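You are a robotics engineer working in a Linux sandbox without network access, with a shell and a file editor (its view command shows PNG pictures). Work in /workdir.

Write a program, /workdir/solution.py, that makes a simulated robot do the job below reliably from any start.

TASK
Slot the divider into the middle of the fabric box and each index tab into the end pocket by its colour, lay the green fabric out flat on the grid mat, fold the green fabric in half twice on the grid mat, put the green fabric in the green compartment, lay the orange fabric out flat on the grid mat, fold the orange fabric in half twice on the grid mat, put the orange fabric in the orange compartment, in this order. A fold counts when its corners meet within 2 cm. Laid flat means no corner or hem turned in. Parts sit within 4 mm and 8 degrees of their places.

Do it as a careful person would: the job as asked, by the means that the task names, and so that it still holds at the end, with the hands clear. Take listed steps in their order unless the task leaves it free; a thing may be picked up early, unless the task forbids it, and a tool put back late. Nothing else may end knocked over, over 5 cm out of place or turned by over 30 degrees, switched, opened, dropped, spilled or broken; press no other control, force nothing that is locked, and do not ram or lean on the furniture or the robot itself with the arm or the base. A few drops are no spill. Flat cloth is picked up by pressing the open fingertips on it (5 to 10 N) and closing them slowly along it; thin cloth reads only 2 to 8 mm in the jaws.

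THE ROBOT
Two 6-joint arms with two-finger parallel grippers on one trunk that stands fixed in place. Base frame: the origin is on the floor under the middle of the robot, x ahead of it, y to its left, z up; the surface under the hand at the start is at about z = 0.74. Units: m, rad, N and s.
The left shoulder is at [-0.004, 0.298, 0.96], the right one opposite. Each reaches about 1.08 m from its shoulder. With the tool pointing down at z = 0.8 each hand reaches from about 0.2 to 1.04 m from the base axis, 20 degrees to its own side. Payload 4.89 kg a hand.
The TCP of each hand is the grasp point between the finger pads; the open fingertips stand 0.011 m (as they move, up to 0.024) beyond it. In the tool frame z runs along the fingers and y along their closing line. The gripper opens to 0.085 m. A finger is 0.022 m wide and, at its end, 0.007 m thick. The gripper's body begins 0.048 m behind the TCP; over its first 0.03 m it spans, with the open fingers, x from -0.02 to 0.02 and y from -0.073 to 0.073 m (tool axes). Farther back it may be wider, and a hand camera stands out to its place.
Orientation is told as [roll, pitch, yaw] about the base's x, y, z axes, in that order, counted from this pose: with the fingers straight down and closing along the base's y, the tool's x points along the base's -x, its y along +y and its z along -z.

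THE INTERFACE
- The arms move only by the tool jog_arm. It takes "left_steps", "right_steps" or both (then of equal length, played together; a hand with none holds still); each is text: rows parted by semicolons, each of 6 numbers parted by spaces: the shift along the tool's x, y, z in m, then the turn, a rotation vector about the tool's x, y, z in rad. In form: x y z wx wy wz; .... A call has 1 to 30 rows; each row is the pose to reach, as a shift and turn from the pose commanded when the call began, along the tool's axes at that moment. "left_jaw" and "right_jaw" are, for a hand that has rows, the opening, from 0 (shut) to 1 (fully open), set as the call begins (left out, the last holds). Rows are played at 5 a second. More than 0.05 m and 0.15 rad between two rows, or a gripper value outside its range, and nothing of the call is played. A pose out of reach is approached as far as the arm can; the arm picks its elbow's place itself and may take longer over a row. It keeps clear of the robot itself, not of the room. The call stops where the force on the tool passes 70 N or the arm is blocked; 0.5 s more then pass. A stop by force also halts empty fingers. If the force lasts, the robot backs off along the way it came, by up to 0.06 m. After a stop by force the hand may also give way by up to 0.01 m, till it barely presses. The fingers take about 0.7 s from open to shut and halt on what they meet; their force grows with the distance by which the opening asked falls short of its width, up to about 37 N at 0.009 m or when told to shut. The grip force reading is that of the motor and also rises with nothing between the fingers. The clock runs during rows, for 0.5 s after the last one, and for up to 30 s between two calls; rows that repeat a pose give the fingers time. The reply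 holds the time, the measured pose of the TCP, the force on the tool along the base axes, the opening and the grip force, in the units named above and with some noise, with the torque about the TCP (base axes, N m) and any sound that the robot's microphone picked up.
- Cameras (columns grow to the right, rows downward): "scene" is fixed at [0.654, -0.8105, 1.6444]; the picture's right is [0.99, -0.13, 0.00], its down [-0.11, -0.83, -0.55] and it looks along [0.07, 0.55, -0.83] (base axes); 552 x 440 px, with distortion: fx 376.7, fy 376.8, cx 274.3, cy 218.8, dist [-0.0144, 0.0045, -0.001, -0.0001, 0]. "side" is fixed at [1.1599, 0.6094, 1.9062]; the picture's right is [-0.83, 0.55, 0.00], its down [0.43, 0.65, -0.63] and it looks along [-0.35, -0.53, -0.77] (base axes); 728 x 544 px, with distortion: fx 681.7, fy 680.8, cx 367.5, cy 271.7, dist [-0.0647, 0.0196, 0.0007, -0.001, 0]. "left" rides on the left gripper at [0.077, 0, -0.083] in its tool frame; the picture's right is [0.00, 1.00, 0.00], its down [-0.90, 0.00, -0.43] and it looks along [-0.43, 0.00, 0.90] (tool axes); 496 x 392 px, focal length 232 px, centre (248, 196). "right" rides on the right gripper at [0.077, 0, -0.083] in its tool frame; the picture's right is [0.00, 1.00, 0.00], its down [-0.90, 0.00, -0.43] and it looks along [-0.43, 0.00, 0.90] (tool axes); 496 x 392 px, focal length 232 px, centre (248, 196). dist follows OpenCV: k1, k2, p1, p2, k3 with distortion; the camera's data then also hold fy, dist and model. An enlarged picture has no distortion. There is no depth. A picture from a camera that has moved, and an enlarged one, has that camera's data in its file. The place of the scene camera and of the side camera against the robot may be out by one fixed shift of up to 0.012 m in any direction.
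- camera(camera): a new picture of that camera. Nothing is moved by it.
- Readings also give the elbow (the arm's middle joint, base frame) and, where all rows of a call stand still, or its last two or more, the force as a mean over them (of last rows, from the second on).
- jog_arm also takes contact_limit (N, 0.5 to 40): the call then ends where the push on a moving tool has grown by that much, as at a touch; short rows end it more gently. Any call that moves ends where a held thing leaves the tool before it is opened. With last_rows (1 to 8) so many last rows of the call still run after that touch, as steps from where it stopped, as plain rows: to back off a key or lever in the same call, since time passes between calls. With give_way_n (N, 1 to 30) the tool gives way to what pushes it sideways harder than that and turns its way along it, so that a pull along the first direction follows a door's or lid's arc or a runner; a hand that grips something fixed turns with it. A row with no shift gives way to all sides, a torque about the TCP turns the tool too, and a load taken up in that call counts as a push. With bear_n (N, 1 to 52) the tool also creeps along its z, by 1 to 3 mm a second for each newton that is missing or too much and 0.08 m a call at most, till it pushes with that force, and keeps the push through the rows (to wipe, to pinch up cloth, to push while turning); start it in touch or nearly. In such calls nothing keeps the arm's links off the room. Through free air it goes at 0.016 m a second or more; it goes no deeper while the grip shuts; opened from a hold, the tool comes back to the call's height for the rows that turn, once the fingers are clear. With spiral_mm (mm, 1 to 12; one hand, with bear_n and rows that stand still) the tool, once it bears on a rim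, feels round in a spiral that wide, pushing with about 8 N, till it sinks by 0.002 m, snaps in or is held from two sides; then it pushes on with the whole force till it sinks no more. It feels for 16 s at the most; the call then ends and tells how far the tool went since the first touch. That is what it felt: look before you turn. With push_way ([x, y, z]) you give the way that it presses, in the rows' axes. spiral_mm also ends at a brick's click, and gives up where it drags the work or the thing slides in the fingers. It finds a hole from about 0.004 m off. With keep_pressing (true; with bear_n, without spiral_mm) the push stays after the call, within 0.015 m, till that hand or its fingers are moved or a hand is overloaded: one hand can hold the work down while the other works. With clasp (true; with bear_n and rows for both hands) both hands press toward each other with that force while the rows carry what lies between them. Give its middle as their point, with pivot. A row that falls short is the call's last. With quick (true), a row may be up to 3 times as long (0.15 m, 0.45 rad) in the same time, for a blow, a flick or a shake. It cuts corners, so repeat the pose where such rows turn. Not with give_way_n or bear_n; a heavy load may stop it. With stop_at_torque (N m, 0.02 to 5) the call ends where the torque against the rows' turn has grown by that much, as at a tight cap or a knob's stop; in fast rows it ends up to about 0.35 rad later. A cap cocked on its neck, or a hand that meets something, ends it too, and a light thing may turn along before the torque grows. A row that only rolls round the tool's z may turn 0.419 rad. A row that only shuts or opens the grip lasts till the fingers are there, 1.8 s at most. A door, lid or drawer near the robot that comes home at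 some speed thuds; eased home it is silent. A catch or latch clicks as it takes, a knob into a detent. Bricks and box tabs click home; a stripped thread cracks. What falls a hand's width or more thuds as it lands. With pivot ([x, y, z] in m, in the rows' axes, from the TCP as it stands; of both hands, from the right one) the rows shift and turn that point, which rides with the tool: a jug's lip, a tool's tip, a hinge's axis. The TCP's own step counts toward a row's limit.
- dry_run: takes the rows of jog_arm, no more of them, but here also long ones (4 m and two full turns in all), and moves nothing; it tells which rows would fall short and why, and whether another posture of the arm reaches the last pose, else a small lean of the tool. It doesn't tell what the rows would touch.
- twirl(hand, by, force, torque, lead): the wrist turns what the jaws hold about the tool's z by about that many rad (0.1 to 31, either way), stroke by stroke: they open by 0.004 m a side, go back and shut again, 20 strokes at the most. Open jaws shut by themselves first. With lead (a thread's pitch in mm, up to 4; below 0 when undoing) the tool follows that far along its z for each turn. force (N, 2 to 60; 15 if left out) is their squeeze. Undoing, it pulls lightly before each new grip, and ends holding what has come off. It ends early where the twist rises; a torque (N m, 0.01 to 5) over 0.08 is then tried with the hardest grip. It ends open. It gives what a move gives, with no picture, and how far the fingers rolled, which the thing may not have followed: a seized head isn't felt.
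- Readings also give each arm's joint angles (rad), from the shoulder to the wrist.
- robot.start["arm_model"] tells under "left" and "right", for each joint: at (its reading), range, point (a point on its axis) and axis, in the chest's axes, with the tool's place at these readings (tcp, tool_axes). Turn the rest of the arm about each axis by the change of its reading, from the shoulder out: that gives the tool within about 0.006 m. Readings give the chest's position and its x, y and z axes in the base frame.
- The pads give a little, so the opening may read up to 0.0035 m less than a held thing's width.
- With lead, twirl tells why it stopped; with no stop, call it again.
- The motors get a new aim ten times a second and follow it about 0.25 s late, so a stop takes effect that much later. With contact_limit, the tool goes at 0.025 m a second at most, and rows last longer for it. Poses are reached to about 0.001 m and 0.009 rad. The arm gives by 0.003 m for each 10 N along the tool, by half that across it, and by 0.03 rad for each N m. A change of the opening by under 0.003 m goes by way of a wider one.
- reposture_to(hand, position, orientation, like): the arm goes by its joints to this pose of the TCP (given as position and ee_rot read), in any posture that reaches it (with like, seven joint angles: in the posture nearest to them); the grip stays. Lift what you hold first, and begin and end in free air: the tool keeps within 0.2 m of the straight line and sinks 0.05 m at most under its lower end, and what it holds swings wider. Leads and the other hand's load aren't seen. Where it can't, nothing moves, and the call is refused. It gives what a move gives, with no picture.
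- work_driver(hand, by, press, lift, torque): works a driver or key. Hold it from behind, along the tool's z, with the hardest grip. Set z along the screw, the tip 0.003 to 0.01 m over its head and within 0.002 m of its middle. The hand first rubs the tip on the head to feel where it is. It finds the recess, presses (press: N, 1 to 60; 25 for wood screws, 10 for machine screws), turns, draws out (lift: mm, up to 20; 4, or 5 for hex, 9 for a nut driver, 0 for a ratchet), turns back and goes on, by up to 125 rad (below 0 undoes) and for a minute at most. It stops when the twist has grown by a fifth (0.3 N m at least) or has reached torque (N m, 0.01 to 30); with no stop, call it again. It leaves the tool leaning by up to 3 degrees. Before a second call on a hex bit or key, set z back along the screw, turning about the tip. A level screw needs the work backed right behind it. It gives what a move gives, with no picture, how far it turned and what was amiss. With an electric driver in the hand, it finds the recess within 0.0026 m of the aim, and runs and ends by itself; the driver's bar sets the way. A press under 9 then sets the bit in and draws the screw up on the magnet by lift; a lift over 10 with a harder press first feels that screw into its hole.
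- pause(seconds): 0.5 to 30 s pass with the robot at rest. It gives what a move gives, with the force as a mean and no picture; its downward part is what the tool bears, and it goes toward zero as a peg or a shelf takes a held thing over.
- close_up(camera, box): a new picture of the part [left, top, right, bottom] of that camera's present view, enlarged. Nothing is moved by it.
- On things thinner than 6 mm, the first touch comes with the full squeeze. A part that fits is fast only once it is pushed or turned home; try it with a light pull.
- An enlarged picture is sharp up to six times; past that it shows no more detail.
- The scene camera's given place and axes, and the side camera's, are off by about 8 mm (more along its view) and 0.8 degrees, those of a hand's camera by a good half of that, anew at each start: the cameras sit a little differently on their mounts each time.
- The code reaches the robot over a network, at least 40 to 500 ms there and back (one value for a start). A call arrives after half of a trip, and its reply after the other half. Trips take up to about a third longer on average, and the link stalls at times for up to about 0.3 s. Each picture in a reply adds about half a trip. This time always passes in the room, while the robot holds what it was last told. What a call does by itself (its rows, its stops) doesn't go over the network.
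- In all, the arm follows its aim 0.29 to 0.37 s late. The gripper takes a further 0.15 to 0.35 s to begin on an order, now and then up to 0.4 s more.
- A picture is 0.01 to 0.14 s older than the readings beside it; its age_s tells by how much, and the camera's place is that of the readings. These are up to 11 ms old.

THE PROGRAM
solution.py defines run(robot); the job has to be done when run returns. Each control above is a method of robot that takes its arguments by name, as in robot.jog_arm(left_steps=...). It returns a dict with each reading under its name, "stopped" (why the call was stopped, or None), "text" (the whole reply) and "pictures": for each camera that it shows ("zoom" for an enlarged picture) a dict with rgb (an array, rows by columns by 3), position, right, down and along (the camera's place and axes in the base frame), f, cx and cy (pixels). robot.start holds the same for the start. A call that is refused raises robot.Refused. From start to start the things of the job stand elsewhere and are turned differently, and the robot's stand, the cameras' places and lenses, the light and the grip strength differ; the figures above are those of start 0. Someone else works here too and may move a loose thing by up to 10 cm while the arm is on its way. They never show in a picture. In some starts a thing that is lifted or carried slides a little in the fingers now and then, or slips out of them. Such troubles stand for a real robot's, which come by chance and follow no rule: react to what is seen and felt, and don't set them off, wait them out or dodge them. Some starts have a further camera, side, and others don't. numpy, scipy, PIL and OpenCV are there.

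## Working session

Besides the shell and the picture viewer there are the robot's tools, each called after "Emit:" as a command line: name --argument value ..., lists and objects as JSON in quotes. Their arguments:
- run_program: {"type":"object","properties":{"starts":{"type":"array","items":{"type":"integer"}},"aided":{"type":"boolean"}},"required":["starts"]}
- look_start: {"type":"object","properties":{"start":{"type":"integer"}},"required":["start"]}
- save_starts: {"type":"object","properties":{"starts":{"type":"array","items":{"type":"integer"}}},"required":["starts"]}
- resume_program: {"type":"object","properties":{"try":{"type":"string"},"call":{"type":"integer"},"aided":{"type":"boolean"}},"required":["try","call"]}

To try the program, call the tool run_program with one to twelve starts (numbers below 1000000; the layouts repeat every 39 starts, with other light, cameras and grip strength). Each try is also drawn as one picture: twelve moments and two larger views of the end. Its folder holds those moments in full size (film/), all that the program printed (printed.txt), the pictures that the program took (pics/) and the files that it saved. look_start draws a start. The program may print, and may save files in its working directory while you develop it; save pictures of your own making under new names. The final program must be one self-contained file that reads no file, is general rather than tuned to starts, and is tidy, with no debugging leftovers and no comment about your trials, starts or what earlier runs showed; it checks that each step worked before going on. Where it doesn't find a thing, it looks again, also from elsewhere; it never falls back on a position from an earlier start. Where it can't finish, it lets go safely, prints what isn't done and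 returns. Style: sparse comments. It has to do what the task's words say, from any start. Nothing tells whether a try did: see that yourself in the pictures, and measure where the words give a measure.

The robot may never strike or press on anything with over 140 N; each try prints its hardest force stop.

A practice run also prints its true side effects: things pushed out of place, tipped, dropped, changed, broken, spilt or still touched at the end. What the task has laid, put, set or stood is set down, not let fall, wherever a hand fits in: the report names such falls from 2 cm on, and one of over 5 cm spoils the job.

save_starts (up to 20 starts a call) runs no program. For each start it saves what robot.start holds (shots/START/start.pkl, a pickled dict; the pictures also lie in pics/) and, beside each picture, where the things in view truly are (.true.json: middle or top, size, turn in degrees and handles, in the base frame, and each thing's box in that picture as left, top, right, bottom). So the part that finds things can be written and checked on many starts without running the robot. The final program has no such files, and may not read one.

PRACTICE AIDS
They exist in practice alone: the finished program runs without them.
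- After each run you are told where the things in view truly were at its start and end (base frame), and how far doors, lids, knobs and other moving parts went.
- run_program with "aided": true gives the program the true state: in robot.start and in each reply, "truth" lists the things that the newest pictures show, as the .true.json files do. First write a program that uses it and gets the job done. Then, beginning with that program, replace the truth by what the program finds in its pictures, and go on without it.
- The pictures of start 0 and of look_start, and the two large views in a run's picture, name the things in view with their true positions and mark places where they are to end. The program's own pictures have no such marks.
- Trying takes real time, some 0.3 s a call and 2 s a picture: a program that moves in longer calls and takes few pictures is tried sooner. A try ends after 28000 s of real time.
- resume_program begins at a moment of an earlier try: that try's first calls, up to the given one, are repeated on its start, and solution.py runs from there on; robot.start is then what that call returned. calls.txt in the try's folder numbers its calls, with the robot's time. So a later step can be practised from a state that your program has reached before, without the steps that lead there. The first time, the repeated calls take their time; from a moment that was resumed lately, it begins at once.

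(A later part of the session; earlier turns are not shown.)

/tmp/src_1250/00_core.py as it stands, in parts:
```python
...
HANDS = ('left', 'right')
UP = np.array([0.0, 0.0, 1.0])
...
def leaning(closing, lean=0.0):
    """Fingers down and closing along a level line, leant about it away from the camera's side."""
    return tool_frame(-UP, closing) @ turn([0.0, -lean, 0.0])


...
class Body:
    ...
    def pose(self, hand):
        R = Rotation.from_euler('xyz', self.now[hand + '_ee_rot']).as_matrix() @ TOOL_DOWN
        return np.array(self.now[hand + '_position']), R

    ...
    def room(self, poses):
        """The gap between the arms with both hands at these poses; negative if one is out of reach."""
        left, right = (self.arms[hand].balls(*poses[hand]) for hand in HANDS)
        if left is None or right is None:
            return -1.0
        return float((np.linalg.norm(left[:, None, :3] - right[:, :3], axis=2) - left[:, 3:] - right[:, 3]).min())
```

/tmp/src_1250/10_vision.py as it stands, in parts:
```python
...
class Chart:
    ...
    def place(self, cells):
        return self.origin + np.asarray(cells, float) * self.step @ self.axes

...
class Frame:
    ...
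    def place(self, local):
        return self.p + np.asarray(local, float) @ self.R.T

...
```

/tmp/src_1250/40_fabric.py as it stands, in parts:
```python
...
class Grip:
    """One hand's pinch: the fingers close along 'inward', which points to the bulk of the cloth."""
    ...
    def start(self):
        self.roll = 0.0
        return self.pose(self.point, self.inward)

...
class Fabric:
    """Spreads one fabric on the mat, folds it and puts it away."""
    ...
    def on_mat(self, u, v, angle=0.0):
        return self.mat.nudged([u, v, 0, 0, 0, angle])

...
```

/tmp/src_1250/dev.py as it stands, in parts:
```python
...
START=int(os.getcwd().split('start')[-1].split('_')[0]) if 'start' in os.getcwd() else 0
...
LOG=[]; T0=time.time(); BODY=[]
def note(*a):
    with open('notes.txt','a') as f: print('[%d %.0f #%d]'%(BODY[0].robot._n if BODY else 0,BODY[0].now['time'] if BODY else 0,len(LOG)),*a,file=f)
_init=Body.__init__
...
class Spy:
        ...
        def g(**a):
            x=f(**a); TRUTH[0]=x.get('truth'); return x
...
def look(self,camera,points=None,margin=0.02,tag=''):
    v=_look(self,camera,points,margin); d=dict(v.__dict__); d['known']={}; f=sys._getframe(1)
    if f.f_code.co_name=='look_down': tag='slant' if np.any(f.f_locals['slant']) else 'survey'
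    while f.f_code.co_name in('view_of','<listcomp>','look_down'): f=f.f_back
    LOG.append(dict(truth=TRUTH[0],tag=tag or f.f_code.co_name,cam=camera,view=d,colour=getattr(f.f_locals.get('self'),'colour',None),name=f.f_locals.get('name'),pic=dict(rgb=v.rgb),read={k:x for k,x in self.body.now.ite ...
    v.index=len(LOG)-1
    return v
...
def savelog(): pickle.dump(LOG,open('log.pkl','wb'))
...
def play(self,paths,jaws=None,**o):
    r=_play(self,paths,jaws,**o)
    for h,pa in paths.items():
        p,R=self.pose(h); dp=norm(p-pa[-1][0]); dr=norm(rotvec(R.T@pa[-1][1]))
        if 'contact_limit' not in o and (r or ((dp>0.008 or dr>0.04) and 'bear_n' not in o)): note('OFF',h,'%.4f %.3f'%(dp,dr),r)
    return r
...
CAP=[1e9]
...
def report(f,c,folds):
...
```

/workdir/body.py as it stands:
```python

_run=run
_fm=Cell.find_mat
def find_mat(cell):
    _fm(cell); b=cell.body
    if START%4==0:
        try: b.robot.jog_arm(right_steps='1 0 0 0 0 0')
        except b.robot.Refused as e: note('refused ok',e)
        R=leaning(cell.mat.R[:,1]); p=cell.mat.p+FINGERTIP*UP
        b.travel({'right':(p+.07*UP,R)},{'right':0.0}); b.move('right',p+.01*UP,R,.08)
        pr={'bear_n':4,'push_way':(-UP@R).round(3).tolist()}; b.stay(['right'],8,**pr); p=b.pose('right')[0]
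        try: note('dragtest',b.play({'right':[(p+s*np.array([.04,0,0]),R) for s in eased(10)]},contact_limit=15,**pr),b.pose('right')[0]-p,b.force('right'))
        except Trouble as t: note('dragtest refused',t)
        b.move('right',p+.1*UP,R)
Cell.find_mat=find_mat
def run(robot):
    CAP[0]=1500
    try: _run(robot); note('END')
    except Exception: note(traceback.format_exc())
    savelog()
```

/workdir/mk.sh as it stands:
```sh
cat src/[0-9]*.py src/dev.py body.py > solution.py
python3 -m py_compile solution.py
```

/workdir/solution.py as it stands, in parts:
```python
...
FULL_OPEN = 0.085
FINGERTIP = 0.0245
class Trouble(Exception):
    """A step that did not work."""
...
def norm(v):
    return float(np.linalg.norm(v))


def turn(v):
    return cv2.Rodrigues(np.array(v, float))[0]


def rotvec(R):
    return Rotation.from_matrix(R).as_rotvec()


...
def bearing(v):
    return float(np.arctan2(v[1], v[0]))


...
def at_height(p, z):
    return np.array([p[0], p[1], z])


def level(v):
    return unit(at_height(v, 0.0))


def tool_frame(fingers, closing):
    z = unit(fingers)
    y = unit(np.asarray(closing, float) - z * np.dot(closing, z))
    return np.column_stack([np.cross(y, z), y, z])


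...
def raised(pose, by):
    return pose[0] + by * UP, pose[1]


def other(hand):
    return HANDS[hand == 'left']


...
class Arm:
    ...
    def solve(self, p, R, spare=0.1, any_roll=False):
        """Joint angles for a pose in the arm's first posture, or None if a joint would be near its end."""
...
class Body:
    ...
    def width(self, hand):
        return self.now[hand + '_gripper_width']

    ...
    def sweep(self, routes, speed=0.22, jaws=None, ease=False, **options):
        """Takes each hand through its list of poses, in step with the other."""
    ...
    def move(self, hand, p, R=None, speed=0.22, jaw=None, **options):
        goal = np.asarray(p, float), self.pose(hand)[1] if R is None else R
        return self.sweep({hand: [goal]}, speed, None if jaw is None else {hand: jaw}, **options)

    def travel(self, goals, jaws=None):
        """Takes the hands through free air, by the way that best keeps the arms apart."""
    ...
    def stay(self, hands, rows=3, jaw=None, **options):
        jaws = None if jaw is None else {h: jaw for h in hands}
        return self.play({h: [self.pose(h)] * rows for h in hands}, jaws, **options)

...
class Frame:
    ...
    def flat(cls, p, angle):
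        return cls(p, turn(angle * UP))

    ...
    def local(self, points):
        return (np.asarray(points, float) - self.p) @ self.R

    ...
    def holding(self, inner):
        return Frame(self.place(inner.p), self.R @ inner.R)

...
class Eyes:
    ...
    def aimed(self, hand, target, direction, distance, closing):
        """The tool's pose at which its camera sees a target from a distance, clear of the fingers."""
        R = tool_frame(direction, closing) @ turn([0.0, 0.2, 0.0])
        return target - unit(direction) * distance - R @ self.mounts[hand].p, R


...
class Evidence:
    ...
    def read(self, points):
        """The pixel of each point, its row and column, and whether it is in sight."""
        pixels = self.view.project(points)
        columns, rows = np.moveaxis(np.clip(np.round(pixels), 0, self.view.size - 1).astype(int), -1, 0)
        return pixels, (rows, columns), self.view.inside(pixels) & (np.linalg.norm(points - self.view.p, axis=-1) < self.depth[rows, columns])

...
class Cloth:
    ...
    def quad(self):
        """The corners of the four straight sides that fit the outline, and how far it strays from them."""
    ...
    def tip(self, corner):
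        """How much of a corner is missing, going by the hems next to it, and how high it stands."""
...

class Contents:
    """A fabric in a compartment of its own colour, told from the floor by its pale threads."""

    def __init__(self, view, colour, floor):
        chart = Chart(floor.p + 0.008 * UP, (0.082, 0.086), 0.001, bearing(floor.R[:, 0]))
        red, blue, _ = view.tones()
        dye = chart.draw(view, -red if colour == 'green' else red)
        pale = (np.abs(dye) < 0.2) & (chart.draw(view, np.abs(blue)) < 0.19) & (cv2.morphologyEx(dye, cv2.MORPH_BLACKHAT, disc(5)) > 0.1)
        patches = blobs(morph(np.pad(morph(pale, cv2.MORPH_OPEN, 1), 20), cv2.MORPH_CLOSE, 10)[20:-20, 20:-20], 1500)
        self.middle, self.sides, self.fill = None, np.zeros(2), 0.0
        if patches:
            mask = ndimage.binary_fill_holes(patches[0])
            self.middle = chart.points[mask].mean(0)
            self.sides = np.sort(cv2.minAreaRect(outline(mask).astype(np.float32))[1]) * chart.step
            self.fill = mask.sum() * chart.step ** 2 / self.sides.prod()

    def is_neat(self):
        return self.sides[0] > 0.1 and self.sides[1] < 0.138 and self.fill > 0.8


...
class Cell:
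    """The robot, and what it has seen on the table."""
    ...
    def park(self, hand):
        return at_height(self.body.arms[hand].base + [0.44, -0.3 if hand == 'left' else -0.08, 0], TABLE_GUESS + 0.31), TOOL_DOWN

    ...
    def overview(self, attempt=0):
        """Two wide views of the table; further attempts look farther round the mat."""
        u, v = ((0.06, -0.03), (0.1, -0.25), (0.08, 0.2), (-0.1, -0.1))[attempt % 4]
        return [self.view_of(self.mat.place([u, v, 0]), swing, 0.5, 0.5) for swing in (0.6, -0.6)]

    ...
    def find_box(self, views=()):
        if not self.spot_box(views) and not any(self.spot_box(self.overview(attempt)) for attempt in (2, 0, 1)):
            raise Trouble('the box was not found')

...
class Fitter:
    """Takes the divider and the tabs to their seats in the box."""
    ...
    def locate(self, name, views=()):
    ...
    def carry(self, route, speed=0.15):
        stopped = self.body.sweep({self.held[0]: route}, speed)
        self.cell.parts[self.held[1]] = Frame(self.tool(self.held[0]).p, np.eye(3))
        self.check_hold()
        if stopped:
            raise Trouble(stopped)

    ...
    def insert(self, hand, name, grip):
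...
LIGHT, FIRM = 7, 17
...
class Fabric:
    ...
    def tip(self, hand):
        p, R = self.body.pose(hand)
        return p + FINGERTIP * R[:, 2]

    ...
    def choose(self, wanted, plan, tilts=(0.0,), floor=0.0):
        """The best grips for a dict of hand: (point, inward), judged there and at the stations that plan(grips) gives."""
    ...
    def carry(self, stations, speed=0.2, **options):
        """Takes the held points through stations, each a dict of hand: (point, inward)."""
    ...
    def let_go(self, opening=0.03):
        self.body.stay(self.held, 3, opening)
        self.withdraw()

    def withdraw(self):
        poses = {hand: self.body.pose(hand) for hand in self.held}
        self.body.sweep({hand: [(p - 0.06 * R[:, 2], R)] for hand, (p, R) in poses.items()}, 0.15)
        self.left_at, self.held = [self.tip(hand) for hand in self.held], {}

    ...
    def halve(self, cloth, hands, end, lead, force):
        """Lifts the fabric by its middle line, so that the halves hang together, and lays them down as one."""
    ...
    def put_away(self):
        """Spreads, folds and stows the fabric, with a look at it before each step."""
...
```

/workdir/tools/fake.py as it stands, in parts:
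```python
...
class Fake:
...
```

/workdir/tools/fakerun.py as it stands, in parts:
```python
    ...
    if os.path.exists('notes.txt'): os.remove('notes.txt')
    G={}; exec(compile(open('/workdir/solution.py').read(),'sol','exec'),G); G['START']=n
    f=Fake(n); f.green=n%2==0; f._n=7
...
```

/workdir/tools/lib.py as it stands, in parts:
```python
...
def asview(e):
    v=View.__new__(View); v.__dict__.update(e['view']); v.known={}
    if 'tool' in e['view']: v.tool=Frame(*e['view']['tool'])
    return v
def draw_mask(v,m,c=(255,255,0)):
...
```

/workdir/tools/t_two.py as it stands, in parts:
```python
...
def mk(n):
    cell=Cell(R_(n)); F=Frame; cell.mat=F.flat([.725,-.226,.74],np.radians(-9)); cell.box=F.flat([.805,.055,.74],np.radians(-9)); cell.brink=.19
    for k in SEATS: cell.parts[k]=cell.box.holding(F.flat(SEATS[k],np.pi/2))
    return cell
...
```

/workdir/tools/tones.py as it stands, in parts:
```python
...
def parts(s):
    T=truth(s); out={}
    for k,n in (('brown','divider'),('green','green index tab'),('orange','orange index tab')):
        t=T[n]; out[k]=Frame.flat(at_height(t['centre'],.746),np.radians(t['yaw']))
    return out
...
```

View /workdir/start0/pics/000_scene.png

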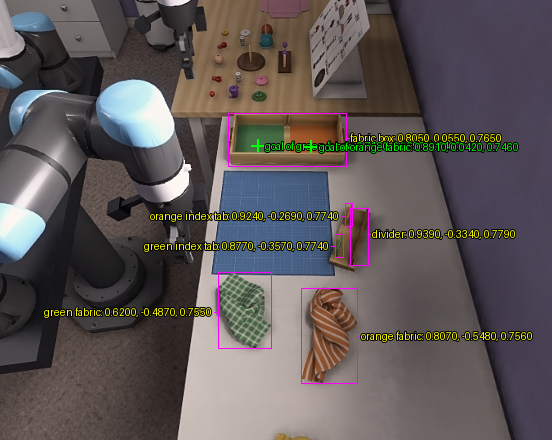

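```bash
cd /workdir/tools; cat > t_br.py <<'E'
from t_two import *
cell=mk(0); b=cell.body; M=cell.mat; f=Fabric(cell,'green')
for ang in (-np.pi/2,np.pi/2):
  for u,v,z in ((0,0,0),(.03,-.04,0),(0,0,.13),(-.088,-.07,.135),(-.088,.085,0),(-.088,.15,.135),(-.088,0,0)):
        E=f.on_mat(u,v,ang); out=[]
        for tilt in (0,.2,.38):
            best=(-1,)
            for sides in itertools.product((1,-1),repeat=2):
                P={h:E.place([0,w,0]) for h,w in zip(HANDS,(.108,-.108))}; poses={}
                for sd,h in zip(sides,HANDS):
                    away=-np.sign((P[h]-E.p)@leaning(sd*E.R[:,0])[:,0]); g=Grip(b.arms[h],P[h],E.R[:,0],sd,tilt*away); g.start(); poses[h]=g.pose(P[h]+z*UP,E.R[:,0])
                if None not in poses.values(): best=max(best,(round(b.room(poses),3),sides,[round(float(np.arccos(-R[2,2].clip(-1,1))),2) for _,R in poses.values()]))
            out.append(best)
        print(round(ang,1),u,v,z,out)
E
python3 t_br.py
```

```text
-1.6 0 0 0 [(-1,), (-1,), (-1,)]
-1.6 0.03 -0.04 0 [(-1,), (-1,), (-1,)]
-1.6 0 0 0.13 [(-0.002, (1, 1), [0.65, 0.0]), (0.03, (1, 1), [0.64, 0.2]), (-1,)]
-1.6 -0.088 -0.07 0.135 [(0.012, (1, 1), [0.5, 0.0]), (0.053, (1, 1), [0.5, 0.2]), (0.097, (1, -1), [0.54, 0.38])]
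-1.6 -0.088 0.085 0 [(0.005, (1, 1), [0.0, 0.0]), (0.037, (1, 1), [0.05, 0.2]), (-1,)]
-1.6 -0.088 0.15 0.135 [(0.001, (1, 1), [0.0, 0.0]), (0.06, (1, 1), [0.09, 0.2]), (0.106, (1, -1), [0.17, 0.38])]
-1.6 -0.088 0 0 [(-0.034, (1, 1), [0.25, 0.0]), (-1,), (-1,)]
1.6 0 0 0 [(-0.003, (1, 1), [0.0, 0.0]), (0.08, (1, -1), [0.2, 0.2]), (0.096, (1, 1), [0.38, 0.38])]
1.6 0.03 -0.04 0 [(-0.005, (1, 1), [0.0, 0.0]), (0.062, (1, 1), [0.2, 0.2]), (0.078, (1, 1), [0.38, 0.3])]
1.6 0 0 0.13 [(-0.003, (1, 1), [0.0, 0.0]), (0.062, (1, 1), [0.2, 0.2]), (0.079, (1, 1), [0.38, 0.31])]
1.6 -0.088 -0.07 0.135 [(-0.005, (1, 1), [0.0, 0.0]), (0.058, (1, 1), [0.2, 0.2]), (0.079, (1, 1), [0.38, 0.38])]
1.6 -0.088 0.085 0 [(0.004, (1, 1), [0.0, 0.0]), (0.092, (1, -1), [0.2, 0.2]), (0.147, (1, -1), [0.38, 0.38])]
1.6 -0.088 0.15 0.135 [(0.009, (1, 1), [0.0, 0.0]), (0.095, (1, -1), [0.2, 0.2]), (0.147, (1, -1), [0.38, 0.38])]
1.6 -0.088 0 0 [(-0.002, (1, 1), [0.0, 0.0]), (0.088, (1, -1), [0.2, 0.2]), (0.138, (1, -1), [0.38, 0.38])]
```

```bash
cd /workdir; python3 - <<'E'
import re
s=open('src/dev.py').read()
s=s.replace("d['known']={}; f=","d['known']={}; d['rgb']=cv2.imencode('.jpg',v.rgb,[cv2.IMWRITE_JPEG_QUALITY,92])[1]; f=").replace("pic=dict(rgb=v.rgb),","")
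open('src/dev.py','w').write(s)
s=open('tools/lib.py').read()
s=s.replace("v.known={}\n","v.known={}\n    if v.rgb.ndim<3: v.rgb=cv2.imdecode(v.rgb,1)\n")
open('tools/lib.py','w').write(s)
E
cat > body_fold29.py <<'E'

RNG=np.random.default_rng(START)
COMBOS=list(itertools.product((.0009,.0015,.0023),(8,20),(.022,.032)))
ORDER=list(RNG.permutation(12))*5
def side_pose(self,u=-.08):
    t=self.mat.place([u,.04,.02]); d=self.mat.R@[.25,-.78,-.58]
    for dist in (.38,.42):
      for c in (1,-1):
        pose=self.eyes.aimed('left',t,d,dist,c*self.mat.R[:,0])
        if pose[1][2,0]<0 and self.body.arms['left'].solve(*pose) is not None: return pose
    note('no side pose'); return self.cell.park('left')
def watch(self,tag,point,size=.1,cam='left',**info):
    self.eyes.look(cam,[point],size,tag=tag); LOG[-1]['info']=dict(info,colour=self.colour)
def ends(self,cloth):
    corners=cloth.quad()[0]; sides=(corners+np.roll(corners,1,0))/2
    return (at_height(f(sides,key=lambda p:p@self.mat.R[:,0]),self.mat.p[2]) for f in (min,max))
def pitched(tip,way,lean,side,opening=0.):
    R=tool_frame(way*np.sin(lean)-UP*np.cos(lean),side*(way*np.cos(lean)+UP*np.sin(lean)))
    return tip+side*R[:,1]*opening/2-np.interp(opening,[.02,.036,.052],[FINGERTIP,.0235,.021])*R[:,2],R
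def brink_fold(self,strip):
    body=self.body; near,far=ends(self,strip); way=level(far-near); side=-1
    lip=far-way*(self.mat.local(far)[0]+self.cell.brink)/(way@self.mat.R[:,0]); jut=self.length-norm(far-lip)
    note('JUT %.1f seen %.1f'%(1000*jut,1000*(lip-near)@way),self.mat.local(lip).round(3),'%.3f'%(bearing(way)-bearing(self.mat.R[:,0])))
    at=lambda s,z,o=.05:pitched(lip+s*way+z*UP,way,1.2,side,o)
    body.travel({'right':at(-.05,.05),'left':side_pose(self)},{'right':.05,'left':FULL_OPEN})
    watch(self,'b0',lip,.09)
    body.sweep({'right':[at(-.045,-.03),at(-.012,-.03)]},.1)
    st=body.sweep({'right':[at(-.003,-.03)]},.025,contact_limit=4); watch(self,'b1',lip,.09)
    st=st or body.sweep({'right':[at(-.003,.002)]},.025,contact_limit=4); watch(self,'b2',lip,.09)
    body.stay(['right'],5,0.0); note('CLAMP %.1f'%(1000*body.width('right')),st,body.force('right')); watch(self,'b3',lip,.09)
    self.held={'right':Grip(body.arms['right'],far,-way,-side)}
    g=jut-.003; r=self.length/2-g; M=far-way*self.length/2
    arc=lambda a:pitched(M-way*r*np.cos(a)+UP*r*.8*np.sin(a),way,np.interp(a,[.2,2.4],[1.2,-.35]),side)
    body.sweep({'right':[arc(a) for a in np.radians([28,48,70,90])]},.08); watch(self,'b4',M+.04*UP,.14)
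    body.sweep({'right':[arc(a) for a in np.radians([115,140,158])]+[pitched(M+way*(r-.003)+.012*UP,way,-.35,side)]},.06); watch(self,'b5',M+.06*way,.1)
    body.stay(['right'],4,.044); watch(self,'b6',M+.06*way,.1)
    self.withdraw(); watch(self,'b7',M+.06*way,.1)
def nipper(self,hand,foot,inward,t,plan=lambda _:[]):
    grips=self.choose({hand:(foot,inward)},plan)
    if grips is None: raise Trouble('nip out of reach')
    R0=grips[hand].start()[1]; side=grips[hand].side
    def at(o):
        R=turn(np.cross(inward,UP)*t/(max(o,.008)+.007))@R0
        return at_height(foot,self.mat.p[2])-side*R[:,1]*o/2-FINGERTIP*R[:,2],R
    return grips,at
def stroke(self,hand,at,openings,force):
    body=self.body; ms=[]
    for o in openings:
        (p,R),(a,A),(b,B)=body.pose(hand),at(body.jaws[hand]),at(o); w=rotvec(B@A.T)
        body.play({hand:[(p+s*(b-a),turn(s*w)@R) for s in (.1,.5,.9,1.)]},{hand:o},bear_n=force); ms.append(feel(self,hand))
    return ms
def feel(self,hand):
    b=self.body; g=self.held[hand]; ax=np.cross(g.inward,UP); F=b.force(hand); m=np.array(b.now[hand+'_moment'])+np.cross(FINGERTIP*UP,F)
    return '%.0f/%.1f/%.3f'%(1000*m@ax/max(F[2],1),1000*(self.tip(hand)[2]-self.mat.p[2]),g.side*b.pose(hand)[1][2,1])
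def nip(self,hand,grips,at,opening,force,watcher):
    body=self.body
    body.travel({hand:raised(at(opening),.06),other(hand):watcher},{hand:opening}); self.held=dict(grips)
    body.sweep({hand:[raised(at(opening),.006)]},.1); body.stay([hand],6,bear_n=force)
    return [feel(self,hand)]+stroke(self,hand,at,np.linspace(opening,0,5)[1:],force)
def nip_fold(self,strip):
    body=self.body; near,far=ends(self,strip); way=level(far-near); lat=np.cross(UP,way); sp=side_pose(self,-.02)
    for end,sg,lane in ((far,-1,0),(near,1,0),(far,-1,.02),(near,1,.02),(far,-1,-.01),(near,1,-.01)):
        t,force,d=COMBOS[ORDER.pop(0)]; foot=end+sg*way*d+lane*lat
        grips,at=nipper(self,'right',foot,sg*way,t)
        ms=nip(self,'right',grips,at,d+.012,force,sp); body.stay(['right'],2,bear_n=force); p,R=body.pose('right')
        body.move('right',p+.035*UP+.008*sg*way,R,.08)
        note('NIP',t,force,d,sg,'w%.1f'%(1000*body.width('right')),*ms)
        info=dict(t=t,force=force,d=d,sg=sg,w=body.width('right'),end=end,way=sg*way,foot=foot)
        watch(self,'nip',foot+.01*UP,.08,**info); self.eyes.look('right',tag='own')
        body.move('right',p+.002*UP,R,.08); body.stay(['right'],3,bear_n=8)
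        stroke(self,'right',at,np.linspace(0,d+.012,4)[1:],8); self.withdraw()
    strip=self.survey(strip.middle); report(self,strip,1)
    near,far=ends(self,strip); way=level(far-near); d=.024; L=norm(far-near); r=L/2-d; M=(near+far)/2
    grips,at=nipper(self,'right',near+d*way,way,.0015); side=grips['right'].side
    note('NIPFOLD',*nip(self,'right',grips,at,d+.012,14,sp)); body.stay(['right'],2,bear_n=8)
    arc=lambda a:pitched(M-way*r*np.cos(a)+UP*r*.8*np.sin(a),way,np.interp(a,[0,1.5],[.1,-.15]),side)
    body.sweep({'right':[arc(a) for a in np.radians([20,45,70,90])]},.08); watch(self,'b4',M+.04*UP,.14)
    body.sweep({'right':[arc(a) for a in np.radians([115,140,158])]+[pitched(M+way*(r-.002)+.009*UP,way,-.1,side)]},.06); watch(self,'b5',M+.06*way,.1)
    body.stay(['right'],4,.044); watch(self,'b6',M+.06*way,.1)
    self.withdraw(); watch(self,'b7',M+.06*way,.1)
def fold(self,cloth):
    brink=(START%3>0)==(self.colour=='green')
    if self.folds: (brink_fold if brink else nip_fold)(self,cloth); self.near=self.mat.place([-.02 if brink else .02,.04,0])
    else:
        c=self.mat.local(cloth.quad()[0])[:,0]; self.length=np.sort(c)[2:].mean()-np.sort(c)[:2].mean()
        u=self.length/2-self.cell.brink-(.018,.026)[START//3%2] if brink else -.03
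        self.halve(cloth,HANDS,self.on_mat(u,.04,np.pi/2),-1,LIGHT); self.near=self.mat.place([u,.04,0])
    self.folds+=1
Fabric.fold=fold
_survey=Fabric.survey
def survey(self,near):
    near,self.near=(near if getattr(self,'near',None) is None else self.near),None
    return _survey(self,near)
Fabric.survey=survey
def stow(self,packet):
    self.cell.find_box([self.eyes.look('right')])
    floor=self.floor(); spine,far=ends(self,packet); inward=level(far-spine); foot=spine+.024*inward
    stations=[{'left':(floor.place([0,s,z]),-floor.R[:,1])} for s,z in ((-.14,.11),(-.11,.11),(-.06,.1),(0.,.055),(.028,.022),(.04,.008))]
    grips,at=nipper(self,'left',foot,inward,.0015,lambda _:stations[1:2])
    note('STOWNIP',*nip(self,'left',grips,at,.036,10,self.cell.park('right'))); self.body.stay(['left'],2,bear_n=8); note('w %.1f'%(1000*self.body.width('left')))
    watch(self,'s0',packet.middle,.11,'right')
    self.carry([{'left':(foot+s*inward+z*UP,inward)} for s,z in ((.005,.04),(.025,.08),(.05,.115))],.1); watch(self,'s1',packet.middle+.05*UP,.12,'right')
    self.carry(stations[:1],ease=True); watch(self,'s2',floor.place([0,-.14,.05]),.12,'right')
    self.carry(stations[1:3],.08); self.carry(stations[3:],.06); watch(self,'s3',floor.p,.12,'scene')
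    self.let_go(.03)
Fabric.stow=stow
def chain(robot):
    CAP[0]=700
    cell=Cell(robot); cell.find_mat(); f=Fitter(cell)
    views=cell.overview(); cell.find_box(views); f.locate('brown',views)
    for colour in ('green','orange'): Fabric(cell,colour).put_away()
    note('ALL DONE')
def run(robot):
    try: chain(robot)
    except TimeUp: note('TIME UP')
    except Exception: note(traceback.format_exc())
    savelog()
E
cp body_fold29.py body.py; sh mk.sh
cat > tools/fakefold.py <<'E'
import sys,os; sys.path.insert(0,'/workdir/tools')
from fake import *
os.makedirs('/tmp/fk',exist_ok=True); os.chdir('/tmp/fk')
for n in map(int,sys.argv[1:]):
    if os.path.exists('notes.txt'): os.remove('notes.txt')
    G={}; exec(compile(open('/workdir/solution.py').read(),'sol','exec'),G); G['START']=n
    f=Fake(n); f.green=n%2==0; f._n=7; brink=(n%3>0)==f.green
    f.scenes=[(0,0,.1,.122,.122,1),(-.088 if brink else -.03,.04,.02,.122,.061,1),(-.028 if brink else .03,.04,0,.061,.061,1)]
    cell=G['Cell'](f); F=G['Frame']; cell.mat=F.flat([.725,-.226,.74],np.radians(-9)); cell.box=F.flat([.805,.055,.74],np.radians(-9)); cell.brink=.19
    for k in G['SEATS']: cell.parts[k]=cell.box.holding(F.flat(G['SEATS'][k],np.pi/2))
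    cell.racks={'brown':F.flat([.97,-.267,.746],np.radians(-123))}
    cell.find_box=lambda v=():None
    fab=G['Fabric'](cell,'green' if f.green else 'orange')
    sv=fab.survey
    def survey(near): f.k=fab.folds; return sv(near)
    fab.survey=survey
    class C:
        def __init__(s,v,c,fl): s.middle=fl.p; s.sides=np.zeros(2); s.fill=1.
        def is_neat(s): return True
    R=G['Contents']; G['Contents']=lambda *a:(R(*a),C(*a))[1]
    G['CAP'][0]=300
    try: fab.put_away()
    except Exception:
        import traceback; traceback.print_exc()
    print(os.popen("grep -v -E 'closed|pull' notes.txt | cut -c1-150 | head -30").read())
E
timeout 300 python3 tools/fakefold.py 2 1 2>&1 | awk '!/LOW WRIST/ || c++<4' | head -70
```

```text
  LOW WRIST 34 right [[0.3, -0.26, 0.85], [0.23, -0.15, 0.85], [0.36, -0.13, 0.89]]
  LOW WRIST 34 right [[0.29, -0.25, 0.82], [0.22, -0.15, 0.82], [0.35, -0.13, 0.87]]
  LOW WRIST 36 right [[0.29, -0.25, 0.8], [0.22, -0.15, 0.8], [0.35, -0.13, 0.86]]
  LOW WRIST 36 right [[0.29, -0.25, 0.79], [0.22, -0.15, 0.79], [0.35, -0.13, 0.84]]
[17 9 #5] cloth 0.0591 [ 3. -3.  1.  1.  1.  2.] FLAT
[33 33 #8] FOLD1 green None [ 3. -2.  3.  3.] True
[33 33 #8] JUT 18.1 seen 19.4 [-0.19   0.038  0.   ] 0.020
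[41 45 #11] CLAMP 2.0 None [-0.6 -0.6  1.1]
[56 61 #19] FOLD2 green None [ 3. -1.  1.  3.] True
[64 74 #20] STOWNIP 31/5.4/0.035 31/5.4/0.044 31/5.5/0.060 31/5.6/0.094 31/6.0/0.100
[65 75 #20] w 2.0
[77 94 #25] STOWED green None None [0. 0.] 1.00 True

[17 9 #5] cloth 0.0590 [ 4. -2.  2.  2.  1.  2.] FLAT
[33 34 #8] FOLD1 orange None [ 4. -2.  1.  3.] True
[42 50 #8] NIP 0.0023 8 0.032 -1 w2.0 -2/5.0/0.045 -2/5.0/0.057 -2/5.1/0.079 -2/5.3/0.127 -2/6.0/0.153
[59 73 #10] NIP 0.0009 20 0.022 1 w2.0 2/5.6/0.022 2/5.6/0.028 2/5.7/0.037 2/5.8/0.058 2/6.0/0.060
[76 97 #12] NIP 0.0015 20 0.032 -1 w2.0 -2/5.4/0.029 -2/5.4/0.037 -2/5.4/0.052 -2/5.5/0.083 -2/6.0/0.100
[93 120 #14] NIP 0.0015 8 0.022 1 w2.0 2/5.4/0.037 2/5.4/0.046 2/5.5/0.062 2/5.6/0.097 2/6.0/0.100
[110 143 #16] NIP 0.0015 8 0.032 -1 w2.0 -2/5.4/0.029 -2/5.4/0.037 -2/5.4/0.052 -2/5.5/0.083 -2/6.0/0.100
[127 167 #18] NIP 0.0023 20 0.032 1 w2.0 2/5.0/0.045 2/5.1/0.057 2/5.1/0.079 2/5.3/0.127 2/6.0/0.153
[141 182 #23] FOLD1 orange None [ 4. -2.  1.  3.] True
[148 195 #23] NIPFOLD 2/5.4/0.035 2/5.4/0.044 2/5.5/0.060 2/5.6/0.094 2/6.0/0.100
[163 212 #30] FOLD2 orange None [ 4. -2.  2.  3.] True
[171 225 #31] STOWNIP 27/5.4/0.035 27/5.4/0.044 27/5.5/0.060 27/5.6/0.094 27/6.0/0.100
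[172 226 #31] w 2.0
[184 245 #36] STOWED orange None None [0. 0.] 1.00 True
```

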